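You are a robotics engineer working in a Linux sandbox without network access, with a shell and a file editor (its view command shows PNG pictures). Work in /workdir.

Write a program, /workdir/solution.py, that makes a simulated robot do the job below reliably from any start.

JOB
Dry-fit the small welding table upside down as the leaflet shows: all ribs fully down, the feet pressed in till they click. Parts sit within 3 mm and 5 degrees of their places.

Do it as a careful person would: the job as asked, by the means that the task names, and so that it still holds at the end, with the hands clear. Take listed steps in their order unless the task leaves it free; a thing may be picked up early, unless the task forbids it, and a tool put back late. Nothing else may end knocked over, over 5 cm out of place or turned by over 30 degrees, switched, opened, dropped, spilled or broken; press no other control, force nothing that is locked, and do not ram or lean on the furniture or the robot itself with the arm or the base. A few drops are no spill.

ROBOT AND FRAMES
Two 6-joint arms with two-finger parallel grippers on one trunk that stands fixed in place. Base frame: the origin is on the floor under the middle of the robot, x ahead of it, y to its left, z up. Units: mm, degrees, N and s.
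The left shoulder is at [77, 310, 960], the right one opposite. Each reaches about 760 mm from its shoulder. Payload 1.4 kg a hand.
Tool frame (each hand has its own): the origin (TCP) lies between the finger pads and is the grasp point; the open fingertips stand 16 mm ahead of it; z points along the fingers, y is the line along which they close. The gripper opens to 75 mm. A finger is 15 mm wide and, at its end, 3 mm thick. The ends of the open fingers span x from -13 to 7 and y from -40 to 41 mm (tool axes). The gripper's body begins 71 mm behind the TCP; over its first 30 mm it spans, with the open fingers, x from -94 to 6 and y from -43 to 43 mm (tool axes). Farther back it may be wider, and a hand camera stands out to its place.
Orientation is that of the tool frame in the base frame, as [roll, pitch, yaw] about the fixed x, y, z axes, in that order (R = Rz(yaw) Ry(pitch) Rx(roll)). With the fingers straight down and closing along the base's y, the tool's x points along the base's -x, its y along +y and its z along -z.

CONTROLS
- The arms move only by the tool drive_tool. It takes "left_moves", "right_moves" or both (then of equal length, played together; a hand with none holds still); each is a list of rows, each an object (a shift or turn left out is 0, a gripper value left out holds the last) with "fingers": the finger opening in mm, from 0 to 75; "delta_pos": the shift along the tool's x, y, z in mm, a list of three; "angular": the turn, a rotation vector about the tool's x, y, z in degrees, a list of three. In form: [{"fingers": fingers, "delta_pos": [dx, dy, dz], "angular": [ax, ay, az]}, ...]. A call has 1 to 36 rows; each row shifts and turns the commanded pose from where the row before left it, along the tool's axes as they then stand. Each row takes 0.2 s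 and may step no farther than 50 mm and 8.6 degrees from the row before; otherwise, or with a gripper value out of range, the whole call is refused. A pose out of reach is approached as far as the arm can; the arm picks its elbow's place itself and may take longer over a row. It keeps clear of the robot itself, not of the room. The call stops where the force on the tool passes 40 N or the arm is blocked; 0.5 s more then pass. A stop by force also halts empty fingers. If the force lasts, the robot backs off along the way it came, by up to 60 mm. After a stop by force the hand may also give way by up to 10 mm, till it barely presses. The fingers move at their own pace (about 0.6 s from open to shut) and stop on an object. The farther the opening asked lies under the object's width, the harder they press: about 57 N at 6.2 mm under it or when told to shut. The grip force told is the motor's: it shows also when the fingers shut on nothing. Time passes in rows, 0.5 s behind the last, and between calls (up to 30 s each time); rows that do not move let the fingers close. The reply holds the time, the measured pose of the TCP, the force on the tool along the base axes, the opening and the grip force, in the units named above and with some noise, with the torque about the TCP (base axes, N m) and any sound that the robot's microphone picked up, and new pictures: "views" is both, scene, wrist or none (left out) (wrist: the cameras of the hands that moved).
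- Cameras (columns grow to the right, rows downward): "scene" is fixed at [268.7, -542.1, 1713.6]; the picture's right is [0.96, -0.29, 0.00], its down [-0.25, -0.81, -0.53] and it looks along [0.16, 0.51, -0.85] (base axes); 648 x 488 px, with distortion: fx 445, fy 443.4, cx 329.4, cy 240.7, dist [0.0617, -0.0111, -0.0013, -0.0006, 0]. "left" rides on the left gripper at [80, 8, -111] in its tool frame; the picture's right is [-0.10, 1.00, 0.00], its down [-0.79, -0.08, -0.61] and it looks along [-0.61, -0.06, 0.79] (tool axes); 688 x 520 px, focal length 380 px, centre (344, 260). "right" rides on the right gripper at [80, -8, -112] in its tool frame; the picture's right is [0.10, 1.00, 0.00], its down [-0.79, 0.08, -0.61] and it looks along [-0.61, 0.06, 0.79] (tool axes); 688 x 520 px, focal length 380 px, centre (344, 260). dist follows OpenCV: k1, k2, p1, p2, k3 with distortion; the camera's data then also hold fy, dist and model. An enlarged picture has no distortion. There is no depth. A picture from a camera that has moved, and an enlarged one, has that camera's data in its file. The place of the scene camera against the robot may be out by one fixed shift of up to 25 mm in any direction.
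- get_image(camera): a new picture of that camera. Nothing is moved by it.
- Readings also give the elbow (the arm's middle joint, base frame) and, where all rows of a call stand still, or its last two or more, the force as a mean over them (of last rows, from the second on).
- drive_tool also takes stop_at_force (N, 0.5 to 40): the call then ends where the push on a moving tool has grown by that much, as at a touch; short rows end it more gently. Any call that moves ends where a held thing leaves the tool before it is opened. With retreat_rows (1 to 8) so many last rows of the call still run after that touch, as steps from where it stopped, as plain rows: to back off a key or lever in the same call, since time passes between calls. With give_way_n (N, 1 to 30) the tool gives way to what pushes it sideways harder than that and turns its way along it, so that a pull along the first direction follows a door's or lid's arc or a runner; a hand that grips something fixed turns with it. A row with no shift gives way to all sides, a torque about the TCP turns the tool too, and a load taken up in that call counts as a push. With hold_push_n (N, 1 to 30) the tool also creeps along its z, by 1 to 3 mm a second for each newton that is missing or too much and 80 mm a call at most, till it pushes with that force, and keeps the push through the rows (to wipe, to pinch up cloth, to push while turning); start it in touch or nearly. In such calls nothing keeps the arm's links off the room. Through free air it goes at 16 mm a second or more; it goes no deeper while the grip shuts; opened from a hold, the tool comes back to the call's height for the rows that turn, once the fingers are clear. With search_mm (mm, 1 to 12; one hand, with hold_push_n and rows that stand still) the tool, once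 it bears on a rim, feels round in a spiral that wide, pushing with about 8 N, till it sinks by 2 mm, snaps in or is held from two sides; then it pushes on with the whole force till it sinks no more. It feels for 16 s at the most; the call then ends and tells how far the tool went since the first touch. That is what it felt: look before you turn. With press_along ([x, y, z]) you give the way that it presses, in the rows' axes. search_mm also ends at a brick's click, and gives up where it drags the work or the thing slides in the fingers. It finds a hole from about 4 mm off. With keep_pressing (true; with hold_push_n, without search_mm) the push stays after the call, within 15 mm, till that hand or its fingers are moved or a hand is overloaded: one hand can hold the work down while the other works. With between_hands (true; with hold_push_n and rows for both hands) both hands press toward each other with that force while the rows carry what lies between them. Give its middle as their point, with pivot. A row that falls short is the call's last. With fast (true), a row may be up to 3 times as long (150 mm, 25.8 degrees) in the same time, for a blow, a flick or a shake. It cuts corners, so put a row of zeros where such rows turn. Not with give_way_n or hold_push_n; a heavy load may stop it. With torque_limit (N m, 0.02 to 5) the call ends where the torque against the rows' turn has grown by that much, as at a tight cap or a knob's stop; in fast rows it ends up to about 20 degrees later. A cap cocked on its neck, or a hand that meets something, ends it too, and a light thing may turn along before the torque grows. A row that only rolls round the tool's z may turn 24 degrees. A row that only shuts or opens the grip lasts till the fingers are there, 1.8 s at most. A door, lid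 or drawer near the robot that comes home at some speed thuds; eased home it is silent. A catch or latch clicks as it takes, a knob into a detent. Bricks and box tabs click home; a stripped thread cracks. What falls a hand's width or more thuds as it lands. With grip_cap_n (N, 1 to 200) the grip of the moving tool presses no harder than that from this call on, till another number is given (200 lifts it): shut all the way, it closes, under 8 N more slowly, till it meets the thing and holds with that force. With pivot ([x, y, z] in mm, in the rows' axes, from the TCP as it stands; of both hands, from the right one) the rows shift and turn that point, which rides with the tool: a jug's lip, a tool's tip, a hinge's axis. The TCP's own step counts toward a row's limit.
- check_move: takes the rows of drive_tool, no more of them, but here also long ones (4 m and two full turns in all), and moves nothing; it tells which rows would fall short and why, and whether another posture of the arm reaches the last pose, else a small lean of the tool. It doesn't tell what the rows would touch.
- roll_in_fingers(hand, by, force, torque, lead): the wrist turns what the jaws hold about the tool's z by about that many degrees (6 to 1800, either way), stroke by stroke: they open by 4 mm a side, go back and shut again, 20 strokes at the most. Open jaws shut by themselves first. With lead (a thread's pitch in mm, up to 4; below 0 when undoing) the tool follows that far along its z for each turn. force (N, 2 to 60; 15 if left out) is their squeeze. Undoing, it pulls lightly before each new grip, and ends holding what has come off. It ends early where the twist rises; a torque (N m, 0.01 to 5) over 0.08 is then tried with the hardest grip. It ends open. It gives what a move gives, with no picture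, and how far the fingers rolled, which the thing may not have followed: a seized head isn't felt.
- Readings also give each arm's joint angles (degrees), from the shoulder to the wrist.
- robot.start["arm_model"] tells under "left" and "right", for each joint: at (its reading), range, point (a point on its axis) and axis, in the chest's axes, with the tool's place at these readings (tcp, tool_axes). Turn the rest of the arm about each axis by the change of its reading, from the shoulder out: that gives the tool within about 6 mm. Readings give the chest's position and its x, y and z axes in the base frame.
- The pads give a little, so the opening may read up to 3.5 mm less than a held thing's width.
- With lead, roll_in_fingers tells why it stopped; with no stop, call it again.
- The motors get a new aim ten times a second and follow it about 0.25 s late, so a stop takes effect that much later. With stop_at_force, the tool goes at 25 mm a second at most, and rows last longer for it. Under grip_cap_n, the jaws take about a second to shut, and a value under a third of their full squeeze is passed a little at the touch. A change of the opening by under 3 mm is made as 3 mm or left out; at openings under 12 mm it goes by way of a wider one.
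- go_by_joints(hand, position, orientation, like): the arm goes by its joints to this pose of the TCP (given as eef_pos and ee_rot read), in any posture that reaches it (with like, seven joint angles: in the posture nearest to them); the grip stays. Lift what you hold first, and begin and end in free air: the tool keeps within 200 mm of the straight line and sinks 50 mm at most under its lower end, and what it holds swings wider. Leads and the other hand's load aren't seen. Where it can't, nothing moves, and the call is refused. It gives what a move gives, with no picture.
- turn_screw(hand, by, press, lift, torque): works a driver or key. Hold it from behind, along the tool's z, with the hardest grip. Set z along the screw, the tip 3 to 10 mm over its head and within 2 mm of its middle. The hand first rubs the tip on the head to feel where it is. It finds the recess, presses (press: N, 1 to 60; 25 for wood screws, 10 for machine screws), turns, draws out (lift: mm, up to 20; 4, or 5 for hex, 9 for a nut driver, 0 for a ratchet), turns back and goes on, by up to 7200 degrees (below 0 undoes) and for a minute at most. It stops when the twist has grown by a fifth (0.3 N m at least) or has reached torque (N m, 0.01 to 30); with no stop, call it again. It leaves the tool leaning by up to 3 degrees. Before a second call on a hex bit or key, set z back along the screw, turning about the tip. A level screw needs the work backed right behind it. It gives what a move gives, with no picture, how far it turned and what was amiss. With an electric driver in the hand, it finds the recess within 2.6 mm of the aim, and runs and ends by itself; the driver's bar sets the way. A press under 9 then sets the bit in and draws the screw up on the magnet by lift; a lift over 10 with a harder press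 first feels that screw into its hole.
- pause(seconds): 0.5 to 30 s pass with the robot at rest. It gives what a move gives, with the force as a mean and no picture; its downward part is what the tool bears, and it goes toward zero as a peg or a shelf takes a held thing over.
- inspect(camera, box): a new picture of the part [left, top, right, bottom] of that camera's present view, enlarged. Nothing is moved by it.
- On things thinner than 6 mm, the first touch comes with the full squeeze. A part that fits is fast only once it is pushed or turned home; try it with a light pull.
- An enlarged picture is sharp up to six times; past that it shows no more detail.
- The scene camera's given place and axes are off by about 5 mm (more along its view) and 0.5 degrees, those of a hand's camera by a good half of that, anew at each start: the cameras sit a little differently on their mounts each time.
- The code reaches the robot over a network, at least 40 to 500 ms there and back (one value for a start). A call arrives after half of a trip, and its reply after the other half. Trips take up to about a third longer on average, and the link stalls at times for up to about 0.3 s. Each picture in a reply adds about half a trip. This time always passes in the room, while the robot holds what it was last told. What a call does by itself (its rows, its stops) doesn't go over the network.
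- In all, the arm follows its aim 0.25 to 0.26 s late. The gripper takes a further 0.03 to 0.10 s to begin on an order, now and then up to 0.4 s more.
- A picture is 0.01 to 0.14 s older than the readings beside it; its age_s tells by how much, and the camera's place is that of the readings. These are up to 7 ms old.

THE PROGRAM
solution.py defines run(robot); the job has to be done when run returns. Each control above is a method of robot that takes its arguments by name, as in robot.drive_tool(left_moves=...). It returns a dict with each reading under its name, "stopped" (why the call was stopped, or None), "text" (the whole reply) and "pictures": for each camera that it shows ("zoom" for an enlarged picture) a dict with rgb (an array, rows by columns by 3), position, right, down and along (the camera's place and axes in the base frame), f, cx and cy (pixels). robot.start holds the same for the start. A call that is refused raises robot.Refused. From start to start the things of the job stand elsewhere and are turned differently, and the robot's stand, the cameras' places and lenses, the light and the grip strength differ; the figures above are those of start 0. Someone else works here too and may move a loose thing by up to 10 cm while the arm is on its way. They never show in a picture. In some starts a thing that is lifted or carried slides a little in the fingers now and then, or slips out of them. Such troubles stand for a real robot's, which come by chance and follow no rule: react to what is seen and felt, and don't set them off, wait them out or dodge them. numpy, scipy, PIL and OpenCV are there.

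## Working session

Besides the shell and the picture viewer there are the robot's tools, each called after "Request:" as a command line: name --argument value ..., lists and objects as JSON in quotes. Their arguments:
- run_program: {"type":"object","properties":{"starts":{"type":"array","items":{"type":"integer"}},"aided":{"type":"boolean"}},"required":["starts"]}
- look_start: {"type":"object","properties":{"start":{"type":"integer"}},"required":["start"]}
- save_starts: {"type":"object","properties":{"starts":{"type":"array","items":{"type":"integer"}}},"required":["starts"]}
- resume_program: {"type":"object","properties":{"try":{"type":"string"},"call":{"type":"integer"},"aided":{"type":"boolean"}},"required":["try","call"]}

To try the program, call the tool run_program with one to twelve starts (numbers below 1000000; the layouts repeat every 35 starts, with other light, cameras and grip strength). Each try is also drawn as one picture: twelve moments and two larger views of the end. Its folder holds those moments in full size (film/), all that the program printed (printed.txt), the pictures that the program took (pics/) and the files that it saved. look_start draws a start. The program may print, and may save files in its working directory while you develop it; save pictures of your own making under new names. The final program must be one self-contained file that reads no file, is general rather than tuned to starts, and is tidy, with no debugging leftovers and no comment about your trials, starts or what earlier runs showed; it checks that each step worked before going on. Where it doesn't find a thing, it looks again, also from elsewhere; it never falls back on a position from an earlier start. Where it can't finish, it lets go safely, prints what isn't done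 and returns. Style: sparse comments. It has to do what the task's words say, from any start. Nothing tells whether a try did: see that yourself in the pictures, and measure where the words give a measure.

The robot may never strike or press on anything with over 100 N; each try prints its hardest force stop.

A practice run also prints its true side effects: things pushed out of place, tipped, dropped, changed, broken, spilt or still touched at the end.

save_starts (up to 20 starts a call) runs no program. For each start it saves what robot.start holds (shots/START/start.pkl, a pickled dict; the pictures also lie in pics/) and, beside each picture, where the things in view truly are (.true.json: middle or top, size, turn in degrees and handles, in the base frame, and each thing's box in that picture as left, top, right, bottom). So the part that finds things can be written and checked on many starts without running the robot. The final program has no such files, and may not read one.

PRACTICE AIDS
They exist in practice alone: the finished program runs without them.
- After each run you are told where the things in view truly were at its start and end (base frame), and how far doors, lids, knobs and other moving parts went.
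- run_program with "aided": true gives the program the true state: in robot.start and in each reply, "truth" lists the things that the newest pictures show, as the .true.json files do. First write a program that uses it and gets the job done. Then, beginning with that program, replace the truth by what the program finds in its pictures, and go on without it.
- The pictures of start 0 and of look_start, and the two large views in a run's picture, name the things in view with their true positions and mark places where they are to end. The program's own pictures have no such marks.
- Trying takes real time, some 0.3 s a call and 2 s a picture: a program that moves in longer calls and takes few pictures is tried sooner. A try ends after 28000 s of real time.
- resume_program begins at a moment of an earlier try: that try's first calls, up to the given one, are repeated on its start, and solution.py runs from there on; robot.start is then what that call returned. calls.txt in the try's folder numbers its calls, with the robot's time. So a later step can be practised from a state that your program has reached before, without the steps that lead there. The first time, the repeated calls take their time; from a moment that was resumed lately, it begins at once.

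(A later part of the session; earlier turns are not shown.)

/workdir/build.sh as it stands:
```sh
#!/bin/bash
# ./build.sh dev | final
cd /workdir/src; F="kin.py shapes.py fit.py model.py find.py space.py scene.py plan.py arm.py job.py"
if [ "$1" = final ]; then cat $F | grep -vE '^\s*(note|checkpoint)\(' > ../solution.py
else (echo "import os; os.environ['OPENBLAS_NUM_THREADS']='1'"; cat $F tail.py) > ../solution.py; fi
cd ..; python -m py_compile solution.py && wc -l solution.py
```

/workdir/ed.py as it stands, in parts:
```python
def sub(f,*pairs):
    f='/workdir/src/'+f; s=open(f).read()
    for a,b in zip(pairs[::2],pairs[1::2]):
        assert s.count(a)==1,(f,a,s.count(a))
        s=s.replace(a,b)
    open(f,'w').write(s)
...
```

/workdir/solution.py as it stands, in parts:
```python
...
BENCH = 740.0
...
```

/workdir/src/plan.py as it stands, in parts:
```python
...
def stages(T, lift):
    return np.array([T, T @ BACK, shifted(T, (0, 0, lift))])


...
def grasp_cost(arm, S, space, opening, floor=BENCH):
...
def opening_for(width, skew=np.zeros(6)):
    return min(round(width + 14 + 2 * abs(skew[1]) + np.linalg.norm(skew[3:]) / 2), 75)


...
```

```bash
cd /workdir && sed -n 296,330p src/job.py; echo ------; sed -n 290,345p src/plan.py; echo ------; cat src/scene.py
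```

```text
            force[:2] *= min(1, 22 / np.linalg.norm(force[:2]))
            torque = np.clip(torque + 0.08 * yaw_of(poses[-1] @ inv(arm.tool.T)), -2, 2)
            note('drag', twist(inv(plate.T) @ target)[[0, 1, 5]], force, torque, twist(inv(plate.T) @ arm.tool.T @ inv(grasp))[2:5], arm.gap)
        arm.bear(np.array([plate.T @ grasp] * 4), tips, force * np.linspace(1, 0, 4)[:, None], 0, 1)
        arm.grip(gap)
        arm.line(shifted(plate.T @ grasp, 40 * UP), step=4, settle=True)
        if not self.sight_plate(arm, arm.view(), 3):
            raise Trouble('the plate is not where it was')

    # Picking and placing

    def take(self, hop):
        """From a pose short of the grasp, closes the fingers on a part."""
        arm, part, way = hop.arm, hop.part, KINDS[hop.part.kind]
        T, tips, askew = hop.tool, (1, 0, 16), hop.skew * (0, 0, 0, 1, 1, 1) / 2
        arm.hold_still(T @ BACK, within=2)
        arm.line(T, step=5, settle=True)
        if apply(T, tips)[2] < BENCH + 4 + 6 * self.scene.on_plate(part):
            arm.bear(np.array([T] * 5), tips, -1.5 * UP, 0, 0.5)
        note('at grasp', twist(inv(T) @ arm.tool.T))
        arm.grip(0)
        note('gripped', arm.gap, twist(inv(T) @ arm.tool.T))
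        if not max(0.85 * hop.width - 5, 1) < arm.gap < hop.width + 3.5 + np.linalg.norm(askew):
            arm.grip(hop.opening)
            arm.line(T @ BACK)
            raise Lost(part)
        off = twist(inv(arm.tool.T) @ T)
        play = spread(1.2, 0.6, 1.1, 0.7, 1.2, 0.6 if way.rib else 2)
        if hop.skew.any():
            play += np.outer(askew, askew) + 5 * spread(1, 0, 1, 1, 1, 1)
        part.parent, arm.held, arm.load = arm.tool, part, way.weight
        part.expect(frame(off[:3] * (1, 0, 1), off[3:] * (0, 1, 0) - askew[3:]) @ inv(hop.grasp), pivoting(hop.grasp, play))

    def pick(self, hop):
        arm, part, way = hop.arm, hop.part, KINDS[hop.part.kind]
------

class Drag(NamedTuple):
    """One arm touches a part with its tool at a pose in the part's frame, and draws it along by a shift."""
    arm: object
    part: Part
    touch: np.ndarray
    shift: np.ndarray


def freeing_drag(scene, arms, part, rng):
    """A drag that makes room for the fingers on both sides of a rib which lies flat."""
    way, space = KINDS[part.kind], beside(scene, part)
    if not way.rib or abs(part.T[2, 1]) < 0.8 or part.hops > 7:
        return None
    face = frame(apply(part.T, (0, 0, -22)) + 2.5 * UP, (0, 0, yaw_of(part.T)))
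    shifts = np.vstack([(face @ spin(2, np.arange(0, 360, 30)))[:, :3, 0] * far for far in np.geomspace(10, 170, 14)])
    swept = apply(part.T, hull_balls(way.shape)[:, :3]) + np.linspace(0, 1, 12)[:, None, None, None] * shifts[:, None]
    clear = np.array([Space(scene.parts([part]), exact=True).clearance(P, np.zeros(P.shape[1]), 0) for P in swept])
    inland = np.array([scene.inland(P).mean(1) for P in swept[[0, -1]]])
    shifts = shifts[(clear.min(0) > np.minimum(clear[0], 0) - 1.5) & (inland[1] > np.minimum(inland[0], 80))]
    moved = np.array([frame(shift) @ face for shift in shifts]).reshape(-1, 1, 4, 4)
    grasps = np.array([frame((u, 0, 0)) @ turn @ tips_down(lean, 4.6)
                       for u in (0, -35, 35) for turn in way.turns for lean in (-5, 10, 25, 45)])
    tight, wide = (np.min([grasp_cost(arm, stages(moved @ grasps, way.lift), space, opening, BENCH - 3) for arm in arms], (0, 2))
                   for opening in (opening_for(44), 75))
    cost = tight + np.minimum(wide, 25) + np.linalg.norm(shifts, axis=1) / 12 + rng.uniform(0, 2, len(shifts))
    leans = np.array([0, 15, 30])
    touches = face @ spin(2, np.arange(0, 360, 30))[:, None] @ np.array([tips_down(lean, 0) for lean in leans])
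    for i in np.argsort(cost)[:min(np.isfinite(cost).sum(), 20)]:
        S = np.vstack([stages(shifted(touches, share * shifts[i]), 30) for share in (0, 0.33, 0.67, 1)])
        effort = np.array([grasp_cost(arm, S, space, 24, BENCH - 3) + leans / 15 for arm in arms])
        a, *best = np.unravel_index(effort.argmin(), effort.shape)
        if effort.min() < 40:
            return Drag(arms[a], part, inv(part.T) @ touches[tuple(best)], shifts[i])


def work_cost(scene, arms, poses):
    """How hard the whole job is to reach with the plate at each of these poses."""
    total, built = 0, [Part('plate', np.eye(4))]
    for name, slots in STEPS:
        way = KINDS[name]
        picks = [usable(arms, way, p.T[None], Space([]), way.lift)[0][0] for p in scene.loose if p.kind == name]
        if not picks:
            continue
        begin = np.median([np.minimum(c, 500) - min(c.min(), 500) for c in picks], 0)
        begin = np.minimum(begin, way.relay) + way.awkward
        for i in slots:
            S = stages(way.places[i] @ way.turns[:, None] @ way.grasps, way.hover)
            balls = gripper_balls(way.opening)
            clear = Space(built).clearance(apply(S.reshape(-1, 4, 4), balls[:, :3]), balls[:, 3], -6)
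            turn, grasp = np.nonzero(clear.reshape(S.shape[:3]).min(0) > 3)
            T = poses[:, None] @ S[:, None, turn, grasp]
            body = apply(T[0].reshape(-1, 4, 4), balls[-16:, :3])
            cramped = 300 * (Space([STAND]).clearance(body, balls[-16:, 3], 0) < 12).reshape(T.shape[1:3])
            costs = [reach_cost(arm, T)[1] + b[grasp] + cramped for arm, b in zip(arms, begin)]
            total = total + np.minimum(np.min(costs, (0, 2)), 300)
------


def yaw_of(T):
    return np.degrees(np.arctan2(T[1, 0], T[0, 0]))


def agreement(sets, parts=None, least=0.2):
    share, count = np.array([e.match(parts, least) for e in sets]).T
    return share @ count / max(count.sum(), 1e-6), count.sum()


def showing(views, parts, screens, most):
    """The views that show most of these parts."""
    seen = [Edges(v, parts, screens).weight.sum() for v in views]
    return [views[i] for i in np.argsort(seen)[::-1][:most] if seen[i] > 3]


def surprise(node):
    d = twist(inv(node.T0) @ node.T)
    return d @ np.linalg.solve(node.cov, d)


def overlap(a, b):
    """How deep two parts' bounding boxes lie in each other."""
    def depth(p, q):
        P = apply(inv(q.world) @ p.world, np.vstack([hull_balls(p.shape)[:, :3], p.shape.hull.mean(0)]))
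        return np.minimum(P - q.shape.hull[0], q.shape.hull[1] - P).min(1).max() + 2.5
    return max(depth(a, b), depth(b, a))


def openness(views, T, screens):
    """How well the views bear out that a leg's end at the pose T is open: it is then darker inside than on its rim."""
    P = apply(T @ spin(2, np.arange(0, 360, 90)), [(r, a, 0) for r in (13.8, 14.2, 9.5, 11.5) for a in range(-8, 9, 4)])
    total = 0.0
    for view in views:
        eye, uv = view.camera[:3, 3], view.project(P)
        facing = apply(inv(T), eye)[2] > 0.28 * np.linalg.norm(eye - T[:3, 3])
        if facing and view.shows(uv).all() and not hidden(P.reshape(-1, 3), eye, screens).any():
            rim, inside = cv2.remap(view.log, np.float32(uv), None, cv2.INTER_LINEAR).reshape(4, 2, -1).mean(-1).T
            total += np.clip(np.median(rim - inside) - 0.12, -0.1, 0.3)
    return total


END_OVER_END = frame((0, 0, -120)) @ FLIP


class Scene:
    def __init__(self):
        self.plate = None
        self.fitted, self.loose, self.lost, self.fixed = [], [], [], []

    def parts(self, without=()):
        return [p for p in [self.plate] + self.fitted + self.loose + self.fixed if p not in without]

    def inland(self, P):
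        """How far inside the bench's outline these points lie."""
        return self.mosaic.at(self.inside, P)

    def on_plate(self, part):
        return (np.abs(apply(inv(self.plate.T), part.middle)[:2]) < (150, 100)).all()

    def calibrate(self, views):
        """Finds the plate, and from its pictures each arm's errors."""
        arms = list(dict.fromkeys(v.arm for v in views))
        for T in Mosaic(views).plates():
            plate, before = Part('plate', T), [(a.theta, a.P, a.learnt_at) for a in arms]
            if all(self.learn_from([v for v in views if v.arm is arm], plate) >= 2 for arm in arms):
                left, right = (arm.base + arm.theta[6:9] for arm in arms)
                drift = frame(w=(0, 0, np.degrees(np.arctan2(right[0] - left[0], left[1] - right[1]))))
                drift[:2, 3] = (left + right - apply(drift, arms[0].base + arms[1].base))[:2] / 2
                for arm in arms:
                    arm.rebase(inv(drift))
                self.plate = Part('plate', inv(drift) @ T)
                for view in views:
                    view.arm.expect(view.tool, *view.tool.reading)
                return True
            for arm, state in zip(arms, before):
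                arm.theta, arm.P, arm.learnt_at = state
        return False

    def learn_from(self, views, plate):
        parts = [plate] + self.fitted

        def shown(view):
            view.arm.expect(view.tool, *view.tool.reading)
            return Edges(view, [plate], parts).weight.sum()

        used = []
        for view in 2 * sorted(views, key=shown, reverse=True):
            if view not in used and shown(view) >= 25:
                share, count = agreement(fit([view], parts, [view.tool]))
                if (share > 0.7 and count > 25 if used else share > 0.8 and count > 80) and surprise(view.tool) < 30:
                    view.arm.learn(view.tool)
                    used.append(view)
        for view in views:
            shown(view)
        return len(used)

    def find_plate(self, views):
        """Finds the plate anew, with what is on it; it may have been moved."""
        plate, before = self.plate, self.plate.T
        yaws = yaw_of(before) + np.arange(-45, 46, 1.5)
        grid = Grid(before[:2, 3] - 320, before[:2, 3] + 320, 2.0)
        found = guesses(grid, views, 'plate', frame((0, 0, before[2, 3])), yaws, 4)
        rated = []
        for T in [before] + [T for _, T in found]:
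            plate.expect(T, spread(3, 3, 0.01, 0.002, 0.002, 1.5))
            rated.append((self.confirm(plate, views, self.fitted), plate.T))
        plate.T = max(rated, key=lambda r: r[0])[1]
        used = [self.learn_from([v for v in views if v.arm is arm], plate) for arm in dict.fromkeys(v.arm for v in views)]
        note('find plate', np.array([r[0] for r in rated]) * 10, twist(inv(before) @ plate.T), used)
        if max(used) < 2:
            plate.T = before
        return max(used) >= 2

    def confirm(self, part, views, others, most=4):
        """Fits a part to the views that show it best; gives the share of its edges that they bear out."""
        parts = [part] + [p for p in others if p.parent is part]
        views = showing(views, parts, others + [part], most)
        return agreement(fit(views, parts, [part], others + [part]))[0] if views else 0.0

    def furnish(self, views):
        mosaic = Mosaic(views)
        self.mosaic, (self.inside, self.bare) = mosaic, mosaic.bench()
        leaflet = Part('leaflet', mosaic.leaflet(), spread(12, 25, 12, 1.5, 2, 2))
        self.confirm(leaflet, views, [])
        self.fixed = [leaflet]

    def gather(self, views, kind):
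        """Looks for those parts of a kind that have not been seen yet."""
        way, solid = KINDS[kind], [p for p in self.parts() if 'rack' not in p.kind]
        missing = way.count - sum(p.kind == kind for p in solid + self.lost)
        found, rated = [], []
        for score, T in guesses(BENCH_GRID, views, kind, *way.rests[0], 2 * missing + 6) if missing else ():
            part = Part(kind, T, way.doubt(T, 2))
            if score > way.least and all(overlap(part, p) < 3 for p in solid + [p for _, p in found]):
                found.append((score, part))
        for score, part in found:
            share = self.confirm(part, views, solid + [p for _, p in found[:missing] if p is not part])
            if share > 0.55:
                rated.append((score * min(share, 0.72) ** 2, part))
        for _, part in sorted(rated, key=lambda r: -r[0]):
            if missing and all(overlap(part, p) < 3 for p in self.loose):
                self.loose.append(part)
                missing -= 1
        note('gather', kind, missing, np.array(sorted((r[0] * 100 for r in rated), reverse=True)))

    def lose(self, part):
        self.loose = [p for p in self.loose if p is not part]
        part.T, part.parent, part.searches = part.world, None, 0
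        self.lost.append(part)

    def review(self, views):
        """Fits the loose parts to these views; one that they should show but do not counts as lost."""
        for part in list(self.loose):
            T, others = part.T, self.parts([part])
            if sum(Edges(v, [part], others + [part]).weight.sum() for v in views) > 100:
                part.expect(T, KINDS[part.kind].doubt(T, 1.5))
                share = self.confirm(part, views, others, 6)
                note('review', part.kind, share, twist(inv(T) @ part.T))
                if share < 0.68:
                    part.T = T
                if share < 0.45:
                    self.lose(part)

    def empty(self, place):
        return not any(np.allclose(p.T[:3, 3], place[:3, 3], atol=3) for p in self.fitted)

    def seek(self, views, lost, near):
        """Looks for a lost part: upright anywhere in view, in one of its places, or any way up close to the pose near."""
        known, shape, way, rng = self.parts(), lost.shape, KINDS[lost.kind], np.random.default_rng(0)
        fresh = {view: unexplained(view, known) for view in views}
        middle, size = frame(shape.hull.mean(0)), np.ptp(shape.hull, axis=0)
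        swing = np.array([np.degrees(5 / np.delete(size, i).max()) for i in range(3)])
        solid = [p for p in known if p.kind not in ('leaflet', 'long', 'cross') or p.parent]
        places = [self.plate.T @ place for place in way.places if self.empty(place)]

        def sunk(T):
            """How many of the part's points lie within other things; racks and the plate have slots for an upright rib."""
            for off in ((T - place) @ middle[:, 3] for place in places):
                if np.linalg.norm(off[:2]) < 3 and abs(T[2, 2]) > 0.99 or lost.kind == 'foot' and np.linalg.norm(off) < 20:
                    return 0
            space = Space([p for p in solid if p.kind in KINDS or not way.rib or T[2, 2] < 0.97], exact=True)
            return (space.clearance(apply(T, shape.pieces[:, :3])[:, None], np.zeros(1), BENCH - 2) < -1).sum()

        def rated(T):
            """How much more of the pictures a pose explains, and the share of its edges that they bear out."""
            part = Part(lost.kind, T, pivoting(middle, spread(2.5, 2.5, 2.5, *swing)))
            best = showing(views, [part], known + [part], 6) if len(views) > 6 else views
            sets, gain = fit(best or views[:1], [part], [part], known + [part]), 0
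            for edges in sets:
                new = fresh[edges.view][tuple(edges.uv[:, ::-1].astype(int).T)]
                gain += edges.weight @ np.minimum(2.2 * edges.support() - 1.1, new)
            return gain - min(10 * sunk(part.T), 40 + 0.4 * abs(gain)), agreement(sets)[0], part.T

        patch = Part('plate', frame((*(near @ middle)[:2, 3], BENCH)))
        starts = tumbled(showing(views, [patch], [], 6) or views, known, lost.kind, near, 40)
        starts += [T for rest in way.rests for _, T in guesses(BENCH_GRID, views, lost.kind, *rest, 10)]
        starts += [shifted(T, z * UP) for T in places for z in np.arange(0, way.depth + 3, 6)]
        found = [rated(T) for T in starts]
        flips = [frame(w=90 * n * axis) for axis in np.eye(3) for n in ((1, 2, 3) if lost.kind == 'foot' else (2,))]
        for _ in range(3):
            for *_, T in sorted(found, key=lambda f: -f[0])[:3]:
                moves = flips + [frame(rng.normal(size=3) * 4, rng.normal(size=3) * swing * 2) for _ in range(6)]
                found += [rated(T @ middle @ move @ inv(middle)) for move in moves]
        gain, share, T = max(found, key=lambda f: f[0])
        note('SEEK', lost.kind, gain, share, sunk(T), apply(T, middle[:3, 3]), np.degrees(np.arccos(T[2, 2])))
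        if share > 0.64 and gain > 30:
            ends = (T, T @ END_OVER_END) if lost.kind == 'leg' else (T,)
            lost.T = max(ends, key=lambda end: openness(views, end, known) + end[2, 2] / 100)
            note('ends', np.array([openness(views, end, known) for end in ends]) * 10, lost.T[:3, 2] * 10) if len(ends) > 1 else 0
            self.lost.remove(lost)
            self.loose.append(lost)
        return lost in self.loose

    def add_racks(self):
        for kind in ('long', 'cross'):
            ribs = np.array([p.T for p in self.loose if p.kind == kind])
            if not len(ribs) or any(p.kind == kind + ' rack' for p in self.fixed):
                continue
            yaw = np.median([yaw_of(T) for T in ribs])
            self.fixed.append(Part(kind + ' rack', frame((*ribs[:, :2, 3].mean(0), BENCH), (0, 0, yaw))))
```

```bash
cd /workdir && cat ed.py && python - <<'E'
from ed import sub
sub('plan.py', """    tight, wide = (np.min([grasp_cost(arm, stages(moved @ grasps, way.lift), space, opening, BENCH - 3) for arm in arms], (0, 2))
                   for opening in (opening_for(44), 75))
""", """    S = stages(moved @ grasps, way.lift)
    tight, wide = (np.min([grasp_cost(arm, S, space, opening, BENCH - 3) for arm in arms], (0, 2))
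                   for opening in (opening_for(44), 75))
""")
E
echo '{"most":20}' > conf.json; ./build.sh final; grep -nE 'note\(|CONF|traceback|checkpoint' solution.py; awk 'length>124 {print FILENAME": "FNR": "length}' solution.py; python -m pyflakes solution.py 2>/dev/null; head -30 solution.py; cp solution.py final_v2.py
```

```text
def sub(f,*pairs):
    f='/workdir/src/'+f; s=open(f).read()
    for a,b in zip(pairs[::2],pairs[1::2]):
        assert s.count(a)==1,(f,a,s.count(a))
        s=s.replace(a,b)
    open(f,'w').write(s)
def cut(f,a,b,new):
    f='/workdir/src/'+f; s=open(f).read(); i=s.index(a); j=s.index(b,i) if b else len(s)
    open(f,'w').write(s[:i]+new+s[j:])
2438 solution.py
from collections import Counter
from contextlib import suppress
from functools import lru_cache, partial
from itertools import permutations, product
from typing import NamedTuple

import cv2
import numpy as np
from scipy.fft import fft2, ifft2
from scipy.linalg import block_diag
from scipy.sparse.csgraph import dijkstra
from scipy.spatial import cKDTree
from scipy.spatial.distance import cdist
from scipy.spatial.transform import Rotation as Rot


def rotm(w):
    return cv2.Rodrigues(np.radians(np.asarray(w, float)))[0]


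def rotv(R):
    return Rot.from_matrix(R[:3, :3]).as_rotvec(degrees=True)


def frame(p=(0, 0, 0), w=(0, 0, 0)):
    T = np.eye(4)
    T[:3, :3] = rotm(w)
    T[:3, 3] = p
    return T
```

Request:
run_program --starts '[126,127,128,129,130,131,132,133,134,135,136,137]'

```text
start 126: the program ran to its end; ended at 1632 s after 617 calls; force stops 0; side effects: none; picture: runs/054_start126/film.png
truly, at the start (base frame, mm): slotted table plate middle [464.0, -67.0, 743.0], turned 3.0 degrees; long tabbed rib middle [432.0, 210.0, 773.0], turned -13.0 degrees; long tabbed rib middle [423.0, 175.0, 773.0], turned -13.0 degrees; long tabbed rib middle [415.0, 140.0, 773.0], turned -13.0 degrees; long tabbed rib middle [407.0, 105.0, 773.0], turned -13.0 degrees; short cross rib middle [529.0, -290.0, 770.0], turned 7.0 degrees; short cross rib middle [534.0, -326.0, 770.0], turned 7.0 degrees; short cross rib middle [538.0, -361.0, 770.0], turned 7.0 degrees; short cross rib middle [543.0, -397.0, 770.0], turned 7.0 degrees; short cross rib middle [547.0, -433.0, 770.0], turned 7.0 degrees; short cross rib middle [552.0, -469.0, 770.0], turned 7.0 degrees; square tube leg middle [469.0, 286.0, 800.0], turned 20.0 degrees; square tube leg middle [537.0, 443.0, 800.0], turned 3.0 degrees; square tube leg middle [593.0, 414.0, 800.0], turned -54.0 degrees; square tube leg middle [291.0, 363.0, 800.0], turned -45.0 degrees; push-in foot middle [527.0, -213.0, 752.0], turned -8.0 degrees
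truly, at the end (base frame, mm): slotted table plate middle [383.0, -40.0, 743.0], turned -13.0 degrees; long tabbed rib middle [402.0, 43.0, 765.0], turned -13.0 degrees; long tabbed rib middle [394.0, 8.0, 765.0], turned -13.0 degrees; long tabbed rib middle [372.0, -88.0, 765.0], turned -13.0 degrees; long tabbed rib middle [365.0, -123.0, 765.0], turned -13.0 degrees; short cross rib middle [416.0, -48.0, 768.0], turned 77.0 degrees; short cross rib middle [351.0, -33.0, 768.0], turned 77.0 degrees; short cross rib middle [515.0, -70.0, 768.0], turned 77.0 degrees; short cross rib middle [480.0, -62.0, 768.0], turned 77.0 degrees; short cross rib middle [287.0, -19.0, 768.0], turned 77.0 degrees; short cross rib middle [251.0, -11.0, 768.0], turned 77.0 degrees; square tube leg middle [512.0, -1.0, 806.0], turned -13.0 degrees; square tube leg middle [483.0, -132.0, 806.0], turned -13.0 degrees; square tube leg middle [254.0, -80.0, 806.0], turned 167.0 degrees; square tube leg middle [284.0, 51.0, 806.0], turned 167.0 degrees; push-in foot middle [254.0, -80.0, 866.0], turned 77.0 degrees
The table is dry-fitted.

start 127: the program ran to its end; ended at 1632 s after 646 calls; force stops 0; side effects: none; picture: runs/054_start127/film.png
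truly, at the start (base frame, mm): slotted table plate middle [457.0, -70.0, 743.0], turned -159.0 degrees; long tabbed rib middle [454.0, 265.0, 773.0], turned -2.0 degrees; long tabbed rib middle [453.0, 229.0, 773.0], turned -2.0 degrees; long tabbed rib middle [452.0, 193.0, 773.0], turned -2.0 degrees; long tabbed rib middle [451.0, 157.0, 773.0], turned -2.0 degrees; short cross rib middle [571.0, -277.0, 770.0], turned 3.0 degrees; short cross rib middle [573.0, -313.0, 770.0], turned 3.0 degrees; short cross rib middle [574.0, -349.0, 770.0], turned 3.0 degrees; short cross rib middle [576.0, -385.0, 770.0], turned 3.0 degrees; short cross rib middle [578.0, -421.0, 770.0], turned 3.0 degrees; short cross rib middle [580.0, -457.0, 770.0], turned 3.0 degrees; square tube leg middle [452.0, 323.0, 800.0], turned -110.0 degrees; square tube leg middle [347.0, 388.0, 800.0], turned 98.0 degrees; square tube leg middle [265.0, 204.0, 800.0], turned 122.0 degrees; square tube leg middle [653.0, 271.0, 800.0], turned 132.0 degrees; push-in foot middle [323.0, -375.0, 752.0], turned 121.0 degrees
truly, at the end (base frame, mm): slotted table plate middle [373.0, -14.0, 743.0], turned 172.0 degrees; long tabbed rib middle [361.0, -98.0, 765.0], turned -8.0 degrees; long tabbed rib middle [384.0, 70.0, 765.0], turned -8.0 degrees; long tabbed rib middle [379.0, 35.0, 765.0], turned -8.0 degrees; long tabbed rib middle [366.0, -63.0, 765.0], turned -8.0 degrees; short cross rib middle [405.0, -19.0, 768.0], turned 82.0 degrees; short cross rib middle [340.0, -10.0, 768.0], turned 82.0 degrees; short cross rib middle [506.0, -33.0, 768.0], turned 82.0 degrees; short cross rib middle [471.0, -28.0, 768.0], turned 82.0 degrees; short cross rib middle [275.0, -1.0, 768.0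], turned 82.0 degrees; short cross rib middle [239.0, 4.0, 768.0], turned 82.0 degrees; square tube leg middle [266.0, 68.0, 806.0], turned -97.0 degrees; square tube leg middle [498.0, 36.0, 806.0], turned 82.0 degrees; square tube leg middle [479.0, -97.0, 806.0], turned 82.0 degrees; square tube leg middle [247.0, -64.0, 806.0], turned 82.0 degrees; push-in foot middle [247.0, -64.0, 866.0], turned 172.0 degrees
The table is dry-fitted.

start 128: the program ran to its end; ended at 1577 s after 650 calls; force stops 0; side effects: none; picture: runs/054_start128/film.png
truly, at the start (base frame, mm): slotted table plate middle [465.0, -52.0, 743.0], turned 179.0 degrees; long tabbed rib middle [376.0, 247.0, 773.0], turned 5.0 degrees; long tabbed rib middle [379.0, 211.0, 773.0], turned 5.0 degrees; long tabbed rib middle [382.0, 175.0, 773.0], turned 5.0 degrees; long tabbed rib middle [385.0, 139.0, 773.0], turned 5.0 degrees; short cross rib middle [504.0, -234.0, 770.0], turned 28.0 degrees; short cross rib middle [555.0, -329.0, 770.0], turned 28.0 degrees; short cross rib middle [572.0, -360.0, 770.0], turned 28.0 degrees; short cross rib middle [590.0, -392.0, 770.0], turned 28.0 degrees; square tube leg middle [506.0, 347.0, 800.0], turned 113.0 degrees; square tube leg middle [567.0, 333.0, 800.0], turned -61.0 degrees; square tube leg middle [616.0, 181.0, 800.0], turned -60.0 degrees; square tube leg middle [337.0, 494.0, 800.0], turned -54.0 degrees; push-in foot middle [419.0, -520.0, 752.0], turned -115.0 degrees; push-in foot middle [304.0, -201.0, 752.0], turned 37.0 degrees; push-in foot middle [367.0, -192.0, 752.0], turned -146.0 degrees
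truly, at the end (base frame, mm): slotted table plate middle [361.0, -21.0, 743.0], turned 179.0 degrees; long tabbed rib middle [363.0, 64.0, 765.0], turned -1.0 degrees; long tabbed rib middle [362.0, 28.0, 765.0], turned -1.0 degrees; long tabbed rib middle [360.0, -70.0, 765.0], turned -1.0 degrees; long tabbed rib middle [359.0, -106.0, 765.0], turned -1.0 degrees; short cross rib middle [394.0, -22.0, 768.0], turned 89.0 degrees; short cross rib middle [328.0, -21.0, 768.0], turned 89.0 degrees; short cross rib middle [496.0, -24.0, 768.0], turned 89.0 degrees; short cross rib middle [460.0, -23.0, 768.0], turned 89.0 degrees; short cross rib middle [262.0, -19.0, 768.0], turned 89.0 degrees; short cross rib middle [226.0, -18.0, 768.0], turned 89.0 degrees; square tube leg middle [477.0, -91.0, 806.0], turned 89.0 degrees; square tube leg middle [245.0, 48.0, 806.0], turned 179.0 degrees; square tube leg middle [242.0, -86.0, 806.0], turned -91.0 degrees; square tube leg middle [480.0, 43.0, 806.0], turned -91.0 degrees; push-in foot middle [480.0, 43.0, 866.0], turned -92.0 degrees
The table is dry-fitted.

start 129: the program ran to its end; ended at 1871 s after 694 calls; force stops 0; side effects: none; picture: runs/054_start129/film.png
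truly, at the start (base frame, mm): slotted table plate middle [450.0, -74.0, 743.0], turned -91.0 degrees; long tabbed rib middle [476.0, 227.0, 773.0], turned 2.0 degrees; long tabbed rib middle [477.0, 191.0, 773.0], turned 2.0 degrees; long tabbed rib middle [478.0, 155.0, 773.0], turned 2.0 degrees; long tabbed rib middle [480.0, 119.0, 773.0], turned 2.0 degrees; short cross rib middle [515.0, -299.0, 770.0], turned 21.0 degrees; short cross rib middle [528.0, -333.0, 770.0], turned 21.0 degrees; short cross rib middle [541.0, -366.0, 770.0], turned 21.0 degrees; short cross rib middle [554.0, -400.0, 770.0], turned 21.0 degrees; short cross rib middle [567.0, -433.0, 770.0], turned 21.0 degrees; short cross rib middle [579.0, -467.0, 770.0], turned 21.0 degrees; square tube leg middle [295.0, 372.0, 800.0], turned 132.0 degrees; square tube leg middle [495.0, 290.0, 800.0], turned 73.0 degrees; square tube leg middle [622.0, 355.0, 800.0], turned -107.0 degrees; square tube leg middle [659.0, 240.0, 800.0], turned -111.0 degrees; push-in foot middle [372.0, -374.0, 752.0], turned -126.0 degrees
truly, at the end (base frame, mm): slotted table plate middle [446.0, -75.0, 743.0], turned -91.0 degrees; long tabbed rib middle [360.0, -74.0, 765.0], turned -91.0 degrees; long tabbed rib middle [396.0, -74.0, 765.0], turned -91.0 degrees; long tabbed rib middle [494.0, -76.0, 765.0], turned -91.0 degrees; long tabbed rib middle [530.0, -76.0, 765.0], turned 89.0 degrees; short cross rib middle [446.0, -42.0, 768.0], turned -1.0 degrees; short cross rib middle [445.0, -108.0, 768.0], turned -1.0 degrees; short cross rib middle [447.0, 60.0, 768.0], turned -1.0 degrees; short cross rib middle [447.0, 24.0, 768.0], turned -1.0 degrees; short cross rib middle [444.0, -174.0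, 768.0], turned -1.0 degrees; short cross rib middle [443.0, -210.0, 768.0], turned -1.0 degrees; square tube leg middle [514.0, 41.0, 806.0], turned 179.0 degrees; square tube leg middle [510.0, -193.0, 806.0], turned 89.0 degrees; square tube leg middle [380.0, 44.0, 806.0], turned -90.0 degrees; square tube leg middle [376.0, -191.0, 806.0], turned 179.0 degrees; push-in foot middle [510.0, -193.0, 866.0], turned -91.0 degrees
The table is dry-fitted.

start 130: the program ran to its end; ended at 1486 s after 594 calls; force stops 0; side effects: none; picture: runs/054_start130/film.png
truly, at the start (base frame, mm): slotted table plate middle [396.0, 1.0, 743.0], turned -10.0 degrees; long tabbed rib middle [437.0, 278.0, 773.0], turned -6.0 degrees; long tabbed rib middle [434.0, 242.0, 773.0], turned -6.0 degrees; long tabbed rib middle [430.0, 207.0, 773.0], turned -6.0 degrees; long tabbed rib middle [426.0, 171.0, 773.0], turned -6.0 degrees; short cross rib middle [488.0, -256.0, 770.0], turned -6.0 degrees; short cross rib middle [484.0, -292.0, 770.0], turned -6.0 degrees; short cross rib middle [481.0, -328.0, 770.0], turned -6.0 degrees; short cross rib middle [477.0, -364.0, 770.0], turned -6.0 degrees; short cross rib middle [474.0, -400.0, 770.0], turned -6.0 degrees; short cross rib middle [470.0, -436.0, 770.0], turned -6.0 degrees; square tube leg middle [336.0, 386.0, 800.0], turned 89.0 degrees; square tube leg middle [252.0, 397.0, 800.0], turned 62.0 degrees; square tube leg middle [436.0, 402.0, 800.0], turned -97.0 degrees; square tube leg middle [230.0, 310.0, 800.0], turned 15.0 degrees; push-in foot middle [284.0, -533.0, 752.0], turned -20.0 degrees
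truly, at the end (base frame, mm): slotted table plate middle [395.0, 2.0, 743.0], turned -10.0 degrees; long tabbed rib middle [409.0, 85.0, 765.0], turned -10.0 degrees; long tabbed rib middle [403.0, 50.0, 765.0], turned -10.0 degrees; long tabbed rib middle [386.0, -47.0, 765.0], turned -10.0 degrees; long tabbed rib middle [380.0, -82.0, 765.0], turned -10.0 degrees; short cross rib middle [528.0, -22.0, 768.0], turned 80.0 degrees; short cross rib middle [493.0, -16.0, 768.0], turned 80.0 degrees; short cross rib middle [427.0, -5.0, 768.0], turned 80.0 degrees; short cross rib middle [362.0, 7.0, 768.0], turned 80.0 degrees; short cross rib middle [297.0, 18.0, 768.0], turned 80.0 degrees; short cross rib middle [262.0, 25.0, 768.0], turned 80.0 degrees; square tube leg middle [498.0, -85.0, 806.0], turned -10.0 degrees; square tube leg middle [291.0, 88.0, 806.0], turned -10.0 degrees; square tube leg middle [522.0, 47.0, 806.0], turned -100.0 degrees; square tube leg middle [267.0, -45.0, 806.0], turned -10.0 degrees; push-in foot middle [498.0, -85.0, 866.0], turned 80.0 degrees
The table is dry-fitted.

start 131: the program ran to its end; ended at 1443 s after 588 calls; force stops 0; side effects: none; picture: runs/054_start131/film.png
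truly, at the start (base frame, mm): slotted table plate middle [414.0, -66.0, 743.0], turned -86.0 degrees; long tabbed rib middle [410.0, 243.0, 773.0], turned 0.0 degrees; long tabbed rib middle [410.0, 207.0, 773.0], turned 0.0 degrees; long tabbed rib middle [410.0, 171.0, 773.0], turned 0.0 degrees; long tabbed rib middle [410.0, 135.0, 773.0], turned 0.0 degrees; short cross rib middle [474.0, -286.0, 770.0], turned 20.0 degrees; short cross rib middle [486.0, -320.0, 770.0], turned 20.0 degrees; short cross rib middle [499.0, -353.0, 770.0], turned 20.0 degrees; short cross rib middle [511.0, -387.0, 770.0], turned 20.0 degrees; short cross rib middle [523.0, -421.0, 770.0], turned 20.0 degrees; short cross rib middle [536.0, -455.0, 770.0], turned 20.0 degrees; square tube leg middle [212.0, 99.0, 800.0], turned -154.0 degrees; square tube leg middle [410.0, 301.0, 800.0], turned 10.0 degrees; square tube leg middle [569.0, 102.0, 800.0], turned 179.0 degrees; square tube leg middle [230.0, 336.0, 800.0], turned 121.0 degrees; push-in foot middle [232.0, -126.0, 752.0], turned 153.0 degrees
truly, at the end (base frame, mm): slotted table plate middle [411.0, -66.0, 743.0], turned -85.0 degrees; long tabbed rib middle [326.0, -72.0, 765.0], turned -85.0 degrees; long tabbed rib middle [362.0, -69.0, 765.0], turned -85.0 degrees; long tabbed rib middle [496.0, -59.0, 765.0], turned -85.0 degrees; long tabbed rib middle [460.0, -62.0, 765.0], turned -85.0 degrees; short cross rib middle [414.0, -99.0, 768.0], turned 4.0 degrees; short cross rib middle [408.0, -33.0, 768.0], turned 4.0 degrees; short cross rib middle [422.0, -200.0, 768.0], turned 4.0 degrees; short cross rib middle [419.0, -164.0, 768.0], turned 4.0 degrees; short cross rib middle [403.0, 33.0,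 768.0], turned 4.0 degrees; short cross rib middle [400.0, 69.0, 768.0], turned 4.0 degrees; square tube leg middle [487.0, -178.0, 806.0], turned -175.0 degrees; square tube leg middle [469.0, 56.0, 806.0], turned 4.0 degrees; square tube leg middle [353.0, -187.0, 806.0], turned 95.0 degrees; square tube leg middle [335.0, 47.0, 806.0], turned -176.0 degrees; push-in foot middle [335.0, 47.0, 866.0], turned -176.0 degrees
The table is dry-fitted.

start 132: the program ran to its end; ended at 5190 s after 1774 calls; force stops 0; side effects: none; picture: runs/054_start132/film.png
truly, at the start (base frame, mm): slotted table plate middle [462.0, -38.0, 743.0], turned -89.0 degrees; long tabbed rib middle [411.0, 269.0, 773.0], turned 10.0 degrees; long tabbed rib middle [417.0, 233.0, 773.0], turned 10.0 degrees; long tabbed rib middle [424.0, 198.0, 773.0], turned 10.0 degrees; long tabbed rib middle [430.0, 162.0, 773.0], turned 10.0 degrees; short cross rib middle [508.0, -262.0, 770.0], turned 25.0 degrees; short cross rib middle [523.0, -295.0, 770.0], turned 25.0 degrees; short cross rib middle [539.0, -328.0, 770.0], turned 25.0 degrees; short cross rib middle [554.0, -360.0, 770.0], turned 25.0 degrees; short cross rib middle [570.0, -393.0, 770.0], turned 25.0 degrees; short cross rib middle [585.0, -425.0, 770.0], turned 25.0 degrees; square tube leg middle [362.0, 336.0, 800.0], turned -28.0 degrees; square tube leg middle [371.0, 417.0, 800.0], turned -63.0 degrees; square tube leg middle [654.0, 325.0, 800.0], turned -36.0 degrees; square tube leg middle [558.0, 415.0, 800.0], turned 136.0 degrees; push-in foot middle [328.0, -303.0, 752.0], turned -98.0 degrees
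truly, at the end (base frame, mm): slotted table plate middle [455.0, -38.0, 743.0], turned -89.0 degrees; long tabbed rib middle [370.0, -40.0, 765.0], turned -89.0 degrees; long tabbed rib middle [405.0, -39.0, 765.0], turned -89.0 degrees; long tabbed rib middle [504.0, -37.0, 765.0], turned -89.0 degrees; long tabbed rib middle [540.0, -37.0, 765.0], turned 91.0 degrees; short cross rib middle [454.0, -5.0, 768.0], turned 1.0 degrees; short cross rib middle [455.0, -71.0, 768.0], turned 1.0 degrees; short cross rib middle [452.0, 97.0, 768.0], turned 1.0 degrees; short cross rib middle [453.0, 61.0, 768.0], turned 1.0 degrees; short cross rib middle [456.0, -137.0, 768.0], turned 1.0 degrees; short cross rib middle [457.0, -173.0, 768.0], turned 1.0 degrees; square tube leg middle [524.0, -153.0, 806.0], turned 1.0 degrees; square tube leg middle [385.0, 78.0, 806.0], turned -89.0 degrees; square tube leg middle [390.0, -157.0, 806.0], turned -89.0 degrees; square tube leg middle [519.0, 80.0, 806.0], turned 91.0 degrees; push-in foot middle [418.0, -375.0, 752.0], turned 32.0 degrees
Not fitted: 1 x leg, 3 x foot (a leg stands on its open end)

start 133: the program ran to its end; ended at 2170 s after 848 calls; force stops 0; side effects: none; picture: runs/054_start133/film.png
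truly, at the start (base frame, mm): slotted table plate middle [543.0, 16.0, 743.0], turned -91.0 degrees; long tabbed rib middle [507.0, 327.0, 773.0], turned 7.0 degrees; long tabbed rib middle [512.0, 291.0, 773.0], turned 7.0 degrees; long tabbed rib middle [516.0, 255.0, 773.0], turned 7.0 degrees; long tabbed rib middle [520.0, 220.0, 773.0], turned 7.0 degrees; short cross rib middle [526.0, -187.0, 770.0], turned 0.0 degrees; short cross rib middle [526.0, -223.0, 770.0], turned 0.0 degrees; short cross rib middle [526.0, -259.0, 770.0], turned 0.0 degrees; short cross rib middle [526.0, -295.0, 770.0], turned 0.0 degrees; short cross rib middle [526.0, -331.0, 770.0], turned 0.0 degrees; short cross rib middle [526.0, -367.0, 770.0], turned 0.0 degrees; square tube leg middle [336.0, 125.0, 800.0], turned 92.0 degrees; square tube leg middle [509.0, 387.0, 800.0], turned 162.0 degrees; square tube leg middle [645.0, 459.0, 800.0], turned 167.0 degrees; square tube leg middle [489.0, 462.0, 800.0], turned -66.0 degrees; push-in foot middle [412.0, -406.0, 752.0], turned 130.0 degrees
truly, at the end (base frame, mm): slotted table plate middle [503.0, 18.0, 743.0], turned -75.0 degrees; long tabbed rib middle [420.0, -4.0, 765.0], turned -75.0 degrees; long tabbed rib middle [585.0, 41.0, 765.0], turned -75.0 degrees; long tabbed rib middle [550.0, 31.0, 765.0], turned -75.0 degrees; long tabbed rib middle [455.0, 6.0, 765.0], turned -75.0 degrees; short cross rib middle [468.0, 149.0, 768.0], turned -165.0 degrees; short cross rib middle [477.0, 114.0, 768.0], turned 15.0 degrees; short cross rib middle [494.0, 50.0, 768.0], turned 15.0 degrees; short cross rib middle [511.0, -14.0, 768.0], turned 15.0 degrees; short cross rib middle [537.0, -112.0, 768.0],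 turned 15.0 degrees; short cross rib middle [528.0, -77.0, 768.0], turned 15.0 degrees; square tube leg middle [598.0, -77.0, 806.0], turned 15.0 degrees; square tube leg middle [468.0, -113.0, 806.0], turned 105.0 degrees; square tube leg middle [407.0, 114.0, 806.0], turned -164.0 degrees; square tube leg middle [537.0, 149.0, 806.0], turned -75.0 degrees; push-in foot middle [598.0, -77.0, 866.0], turned 105.0 degrees
The table is dry-fitted.

start 134: the program ran to its end; ended at 1780 s after 651 calls; force stops 0; side effects: none; picture: runs/054_start134/film.png
truly, at the start (base frame, mm): slotted table plate middle [483.0, -3.0, 743.0], turned -82.0 degrees; long tabbed rib middle [374.0, 328.0, 773.0], turned 8.0 degrees; long tabbed rib middle [379.0, 292.0, 773.0], turned 8.0 degrees; long tabbed rib middle [384.0, 257.0, 773.0], turned 8.0 degrees; long tabbed rib middle [389.0, 221.0, 773.0], turned 8.0 degrees; short cross rib middle [525.0, -235.0, 770.0], turned -12.0 degrees; short cross rib middle [517.0, -271.0, 770.0], turned -12.0 degrees; short cross rib middle [510.0, -306.0, 770.0], turned -12.0 degrees; short cross rib middle [503.0, -341.0, 770.0], turned -12.0 degrees; short cross rib middle [495.0, -376.0, 770.0], turned -12.0 degrees; short cross rib middle [488.0, -411.0, 770.0], turned -12.0 degrees; square tube leg middle [452.0, 405.0, 800.0], turned 7.0 degrees; square tube leg middle [365.0, 474.0, 800.0], turned 82.0 degrees; square tube leg middle [552.0, 393.0, 800.0], turned 90.0 degrees; square tube leg middle [531.0, 472.0, 800.0], turned -87.0 degrees; push-in foot middle [277.0, -23.0, 752.0], turned -163.0 degrees
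truly, at the end (base frame, mm): slotted table plate middle [480.0, -3.0, 743.0], turned -83.0 degrees; long tabbed rib middle [395.0, -14.0, 765.0], turned -83.0 degrees; long tabbed rib middle [431.0, -9.0, 765.0], turned -83.0 degrees; long tabbed rib middle [528.0, 3.0, 765.0], turned -83.0 degrees; long tabbed rib middle [564.0, 8.0, 765.0], turned -83.0 degrees; short cross rib middle [462.0, 131.0, 768.0], turned 7.0 degrees; short cross rib middle [467.0, 95.0, 768.0], turned 7.0 degrees; short cross rib middle [492.0, -101.0, 768.0], turned 8.0 degrees; short cross rib middle [497.0, -137.0, 768.0], turned 8.0 degrees; short cross rib middle [484.0, -36.0, 768.0], turned 7.0 degrees; short cross rib middle [475.0, 30.0, 768.0], turned 7.0 degrees; square tube leg middle [531.0, 122.0, 806.0], turned 7.0 degrees; square tube leg middle [561.0, -110.0, 806.0], turned -83.0 degrees; square tube leg middle [428.0, -127.0, 806.0], turned 8.0 degrees; square tube leg middle [398.0, 104.0, 806.0], turned -173.0 degrees; push-in foot middle [561.0, -110.0, 866.0], turned 97.0 degrees
The table is dry-fitted.

start 135: the program ran to its end; ended at 1551 s after 632 calls; force stops 0; side effects: none; picture: runs/054_start135/film.png
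truly, at the start (base frame, mm): slotted table plate middle [480.0, 26.0, 743.0], turned -91.0 degrees; long tabbed rib middle [385.0, 406.0, 773.0], turned 8.0 degrees; long tabbed rib middle [391.0, 370.0, 773.0], turned 8.0 degrees; long tabbed rib middle [396.0, 335.0, 773.0], turned 8.0 degrees; long tabbed rib middle [401.0, 299.0, 773.0], turned 8.0 degrees; short cross rib middle [519.0, -178.0, 770.0], turned 12.0 degrees; short cross rib middle [527.0, -214.0, 770.0], turned 12.0 degrees; short cross rib middle [534.0, -249.0, 770.0], turned 12.0 degrees; short cross rib middle [542.0, -284.0, 770.0], turned 12.0 degrees; short cross rib middle [549.0, -319.0, 770.0], turned 12.0 degrees; short cross rib middle [556.0, -355.0, 770.0], turned 12.0 degrees; square tube leg middle [282.0, 142.0, 800.0], turned 39.0 degrees; square tube leg middle [365.0, 539.0, 800.0], turned 66.0 degrees; square tube leg middle [637.0, 266.0, 800.0], turned -102.0 degrees; square tube leg middle [558.0, 242.0, 800.0], turned -84.0 degrees; push-in foot middle [285.0, -185.0, 752.0], turned 16.0 degrees
truly, at the end (base frame, mm): slotted table plate middle [475.0, 27.0, 743.0], turned -79.0 degrees; long tabbed rib middle [523.0, 37.0, 765.0], turned -79.0 degrees; long tabbed rib middle [391.0, 11.0, 765.0], turned -79.0 degrees; long tabbed rib middle [426.0, 18.0, 765.0], turned -79.0 degrees; long tabbed rib middle [558.0, 44.0, 765.0], turned -79.0 degrees; short cross rib middle [481.0, -5.0, 768.0], turned 11.0 degrees; short cross rib middle [468.0, 60.0, 768.0], turned 11.0 degrees; short cross rib middle [501.0, -105.0, 768.0], turned 11.0 degrees; short cross rib middle [494.0, -70.0, 768.0], turned 11.0 degrees; short cross rib middle [455.0, 125.0, 768.0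], turned 11.0 degrees; short cross rib middle [449.0, 160.0, 768.0], turned -169.0 degrees; square tube leg middle [563.0, -74.0, 806.0], turned 11.0 degrees; square tube leg middle [518.0, 155.0, 806.0], turned 11.0 degrees; square tube leg middle [386.0, 129.0, 806.0], turned -79.0 degrees; square tube leg middle [432.0, -101.0, 806.0], turned -169.0 degrees; push-in foot middle [386.0, 129.0, 866.0], turned 102.0 degrees
The table is dry-fitted.

start 136: the program ran to its end; ended at 3943 s after 1466 calls; force stops 0; side effects: st leg1 on the floor; picture: runs/054_start136/film.png
truly, at the start (base frame, mm): slotted table plate middle [455.0, 9.0, 743.0], turned -179.0 degrees; long tabbed rib middle [390.0, 292.0, 773.0], turned 0.0 degrees; long tabbed rib middle [389.0, 256.0, 773.0], turned 0.0 degrees; long tabbed rib middle [389.0, 220.0, 773.0], turned 0.0 degrees; long tabbed rib middle [389.0, 184.0, 773.0], turned 0.0 degrees; short cross rib middle [538.0, -208.0, 770.0], turned -10.0 degrees; short cross rib middle [532.0, -243.0, 770.0], turned -10.0 degrees; short cross rib middle [526.0, -279.0, 770.0], turned -10.0 degrees; short cross rib middle [519.0, -314.0, 770.0], turned -10.0 degrees; short cross rib middle [513.0, -350.0, 770.0], turned -10.0 degrees; short cross rib middle [507.0, -385.0, 770.0], turned -10.0 degrees; square tube leg middle [461.0, 390.0, 800.0], turned 176.0 degrees; square tube leg middle [292.0, 555.0, 800.0], turned -73.0 degrees; square tube leg middle [603.0, 237.0, 800.0], turned 118.0 degrees; square tube leg middle [391.0, 491.0, 800.0], turned 71.0 degrees; push-in foot middle [380.0, -274.0, 752.0], turned 106.0 degrees
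truly, at the end (base frame, mm): slotted table plate middle [373.0, 13.0, 743.0], turned -180.0 degrees; long tabbed rib middle [373.0, 63.0, 765.0], turned 0.0 degrees; long tabbed rib middle [372.0, 99.0, 765.0], turned 0.0 degrees; long tabbed rib middle [373.0, -35.0, 765.0], turned 0.0 degrees; long tabbed rib middle [374.0, -71.0, 765.0], turned 0.0 degrees; short cross rib middle [238.0, 13.0, 768.0], turned 90.0 degrees; short cross rib middle [274.0, 13.0, 768.0], turned 90.0 degrees; short cross rib middle [472.0, 15.0, 768.0], turned 90.0 degrees; short cross rib middle [508.0, 15.0, 768.0], turned 90.0 degrees; short cross rib middle [340.0, 14.0, 768.0], turned 90.0 degrees; short cross rib middle [406.0, 14.0, 768.0], turned 90.0 degrees; square tube leg middle [489.0, 82.0, 806.0], turned -180.0 degrees; square tube leg middle [545.0, 1076.0, 15.0], turned -21.0 degrees; square tube leg middle [256.0, -54.0, 806.0], turned 0.0 degrees; square tube leg middle [491.0, -52.0, 806.0], turned 0.0 degrees; push-in foot middle [380.0, -274.0, 752.0], turned 106.0 degrees
Not fitted: 1 x leg, 4 x foot (a part or its place is out of reach)

start 137: the program ran to its end; ended at 1820 s after 606 calls; force stops 0; side effects: none; picture: runs/054_start137/film.png
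truly, at the start (base frame, mm): slotted table plate middle [451.0, -72.0, 743.0], turned -88.0 degrees; long tabbed rib middle [372.0, 275.0, 773.0], turned 2.0 degrees; long tabbed rib middle [373.0, 239.0, 773.0], turned 2.0 degrees; long tabbed rib middle [374.0, 203.0, 773.0], turned 2.0 degrees; long tabbed rib middle [375.0, 167.0, 773.0], turned 2.0 degrees; short cross rib middle [447.0, -279.0, 770.0], turned 4.0 degrees; short cross rib middle [449.0, -315.0, 770.0], turned 4.0 degrees; short cross rib middle [451.0, -351.0, 770.0], turned 4.0 degrees; short cross rib middle [453.0, -386.0, 770.0], turned 4.0 degrees; short cross rib middle [456.0, -422.0, 770.0], turned 4.0 degrees; short cross rib middle [458.0, -458.0, 770.0], turned 4.0 degrees; square tube leg middle [399.0, 339.0, 800.0], turned 167.0 degrees; square tube leg middle [279.0, 342.0, 800.0], turned 45.0 degrees; square tube leg middle [298.0, 426.0, 800.0], turned 34.0 degrees; square tube leg middle [509.0, 426.0, 800.0], turned 137.0 degrees; push-in foot middle [390.0, -589.0, 752.0], turned -168.0 degrees
truly, at the end (base frame, mm): slotted table plate middle [448.0, -72.0, 743.0], turned -87.0 degrees; long tabbed rib middle [363.0, -77.0, 765.0], turned -87.0 degrees; long tabbed rib middle [398.0, -75.0, 765.0], turned -87.0 degrees; long tabbed rib middle [497.0, -69.0, 765.0], turned -87.0 degrees; long tabbed rib middle [532.0, -67.0, 765.0], turned 93.0 degrees; short cross rib middle [449.0, -105.0, 768.0], turned 3.0 degrees; short cross rib middle [445.0, -39.0, 768.0], turned 3.0 degrees; short cross rib middle [455.0, -207.0, 768.0], turned 3.0 degrees; short cross rib middle [453.0, -171.0, 768.0], turned 3.0 degrees; short cross rib middle [441.0, 27.0, 768.0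], turned 3.0 degrees; short cross rib middle [439.0, 63.0, 768.0], turned 3.0 degrees; square tube leg middle [507.0, 49.0, 806.0], turned -177.0 degrees; square tube leg middle [521.0, -185.0, 806.0], turned 3.0 degrees; square tube leg middle [373.0, 41.0, 806.0], turned 3.0 degrees; square tube leg middle [387.0, -193.0, 806.0], turned 3.0 degrees; push-in foot middle [373.0, 41.0, 866.0], turned -87.0 degrees
The table is dry-fitted.
```

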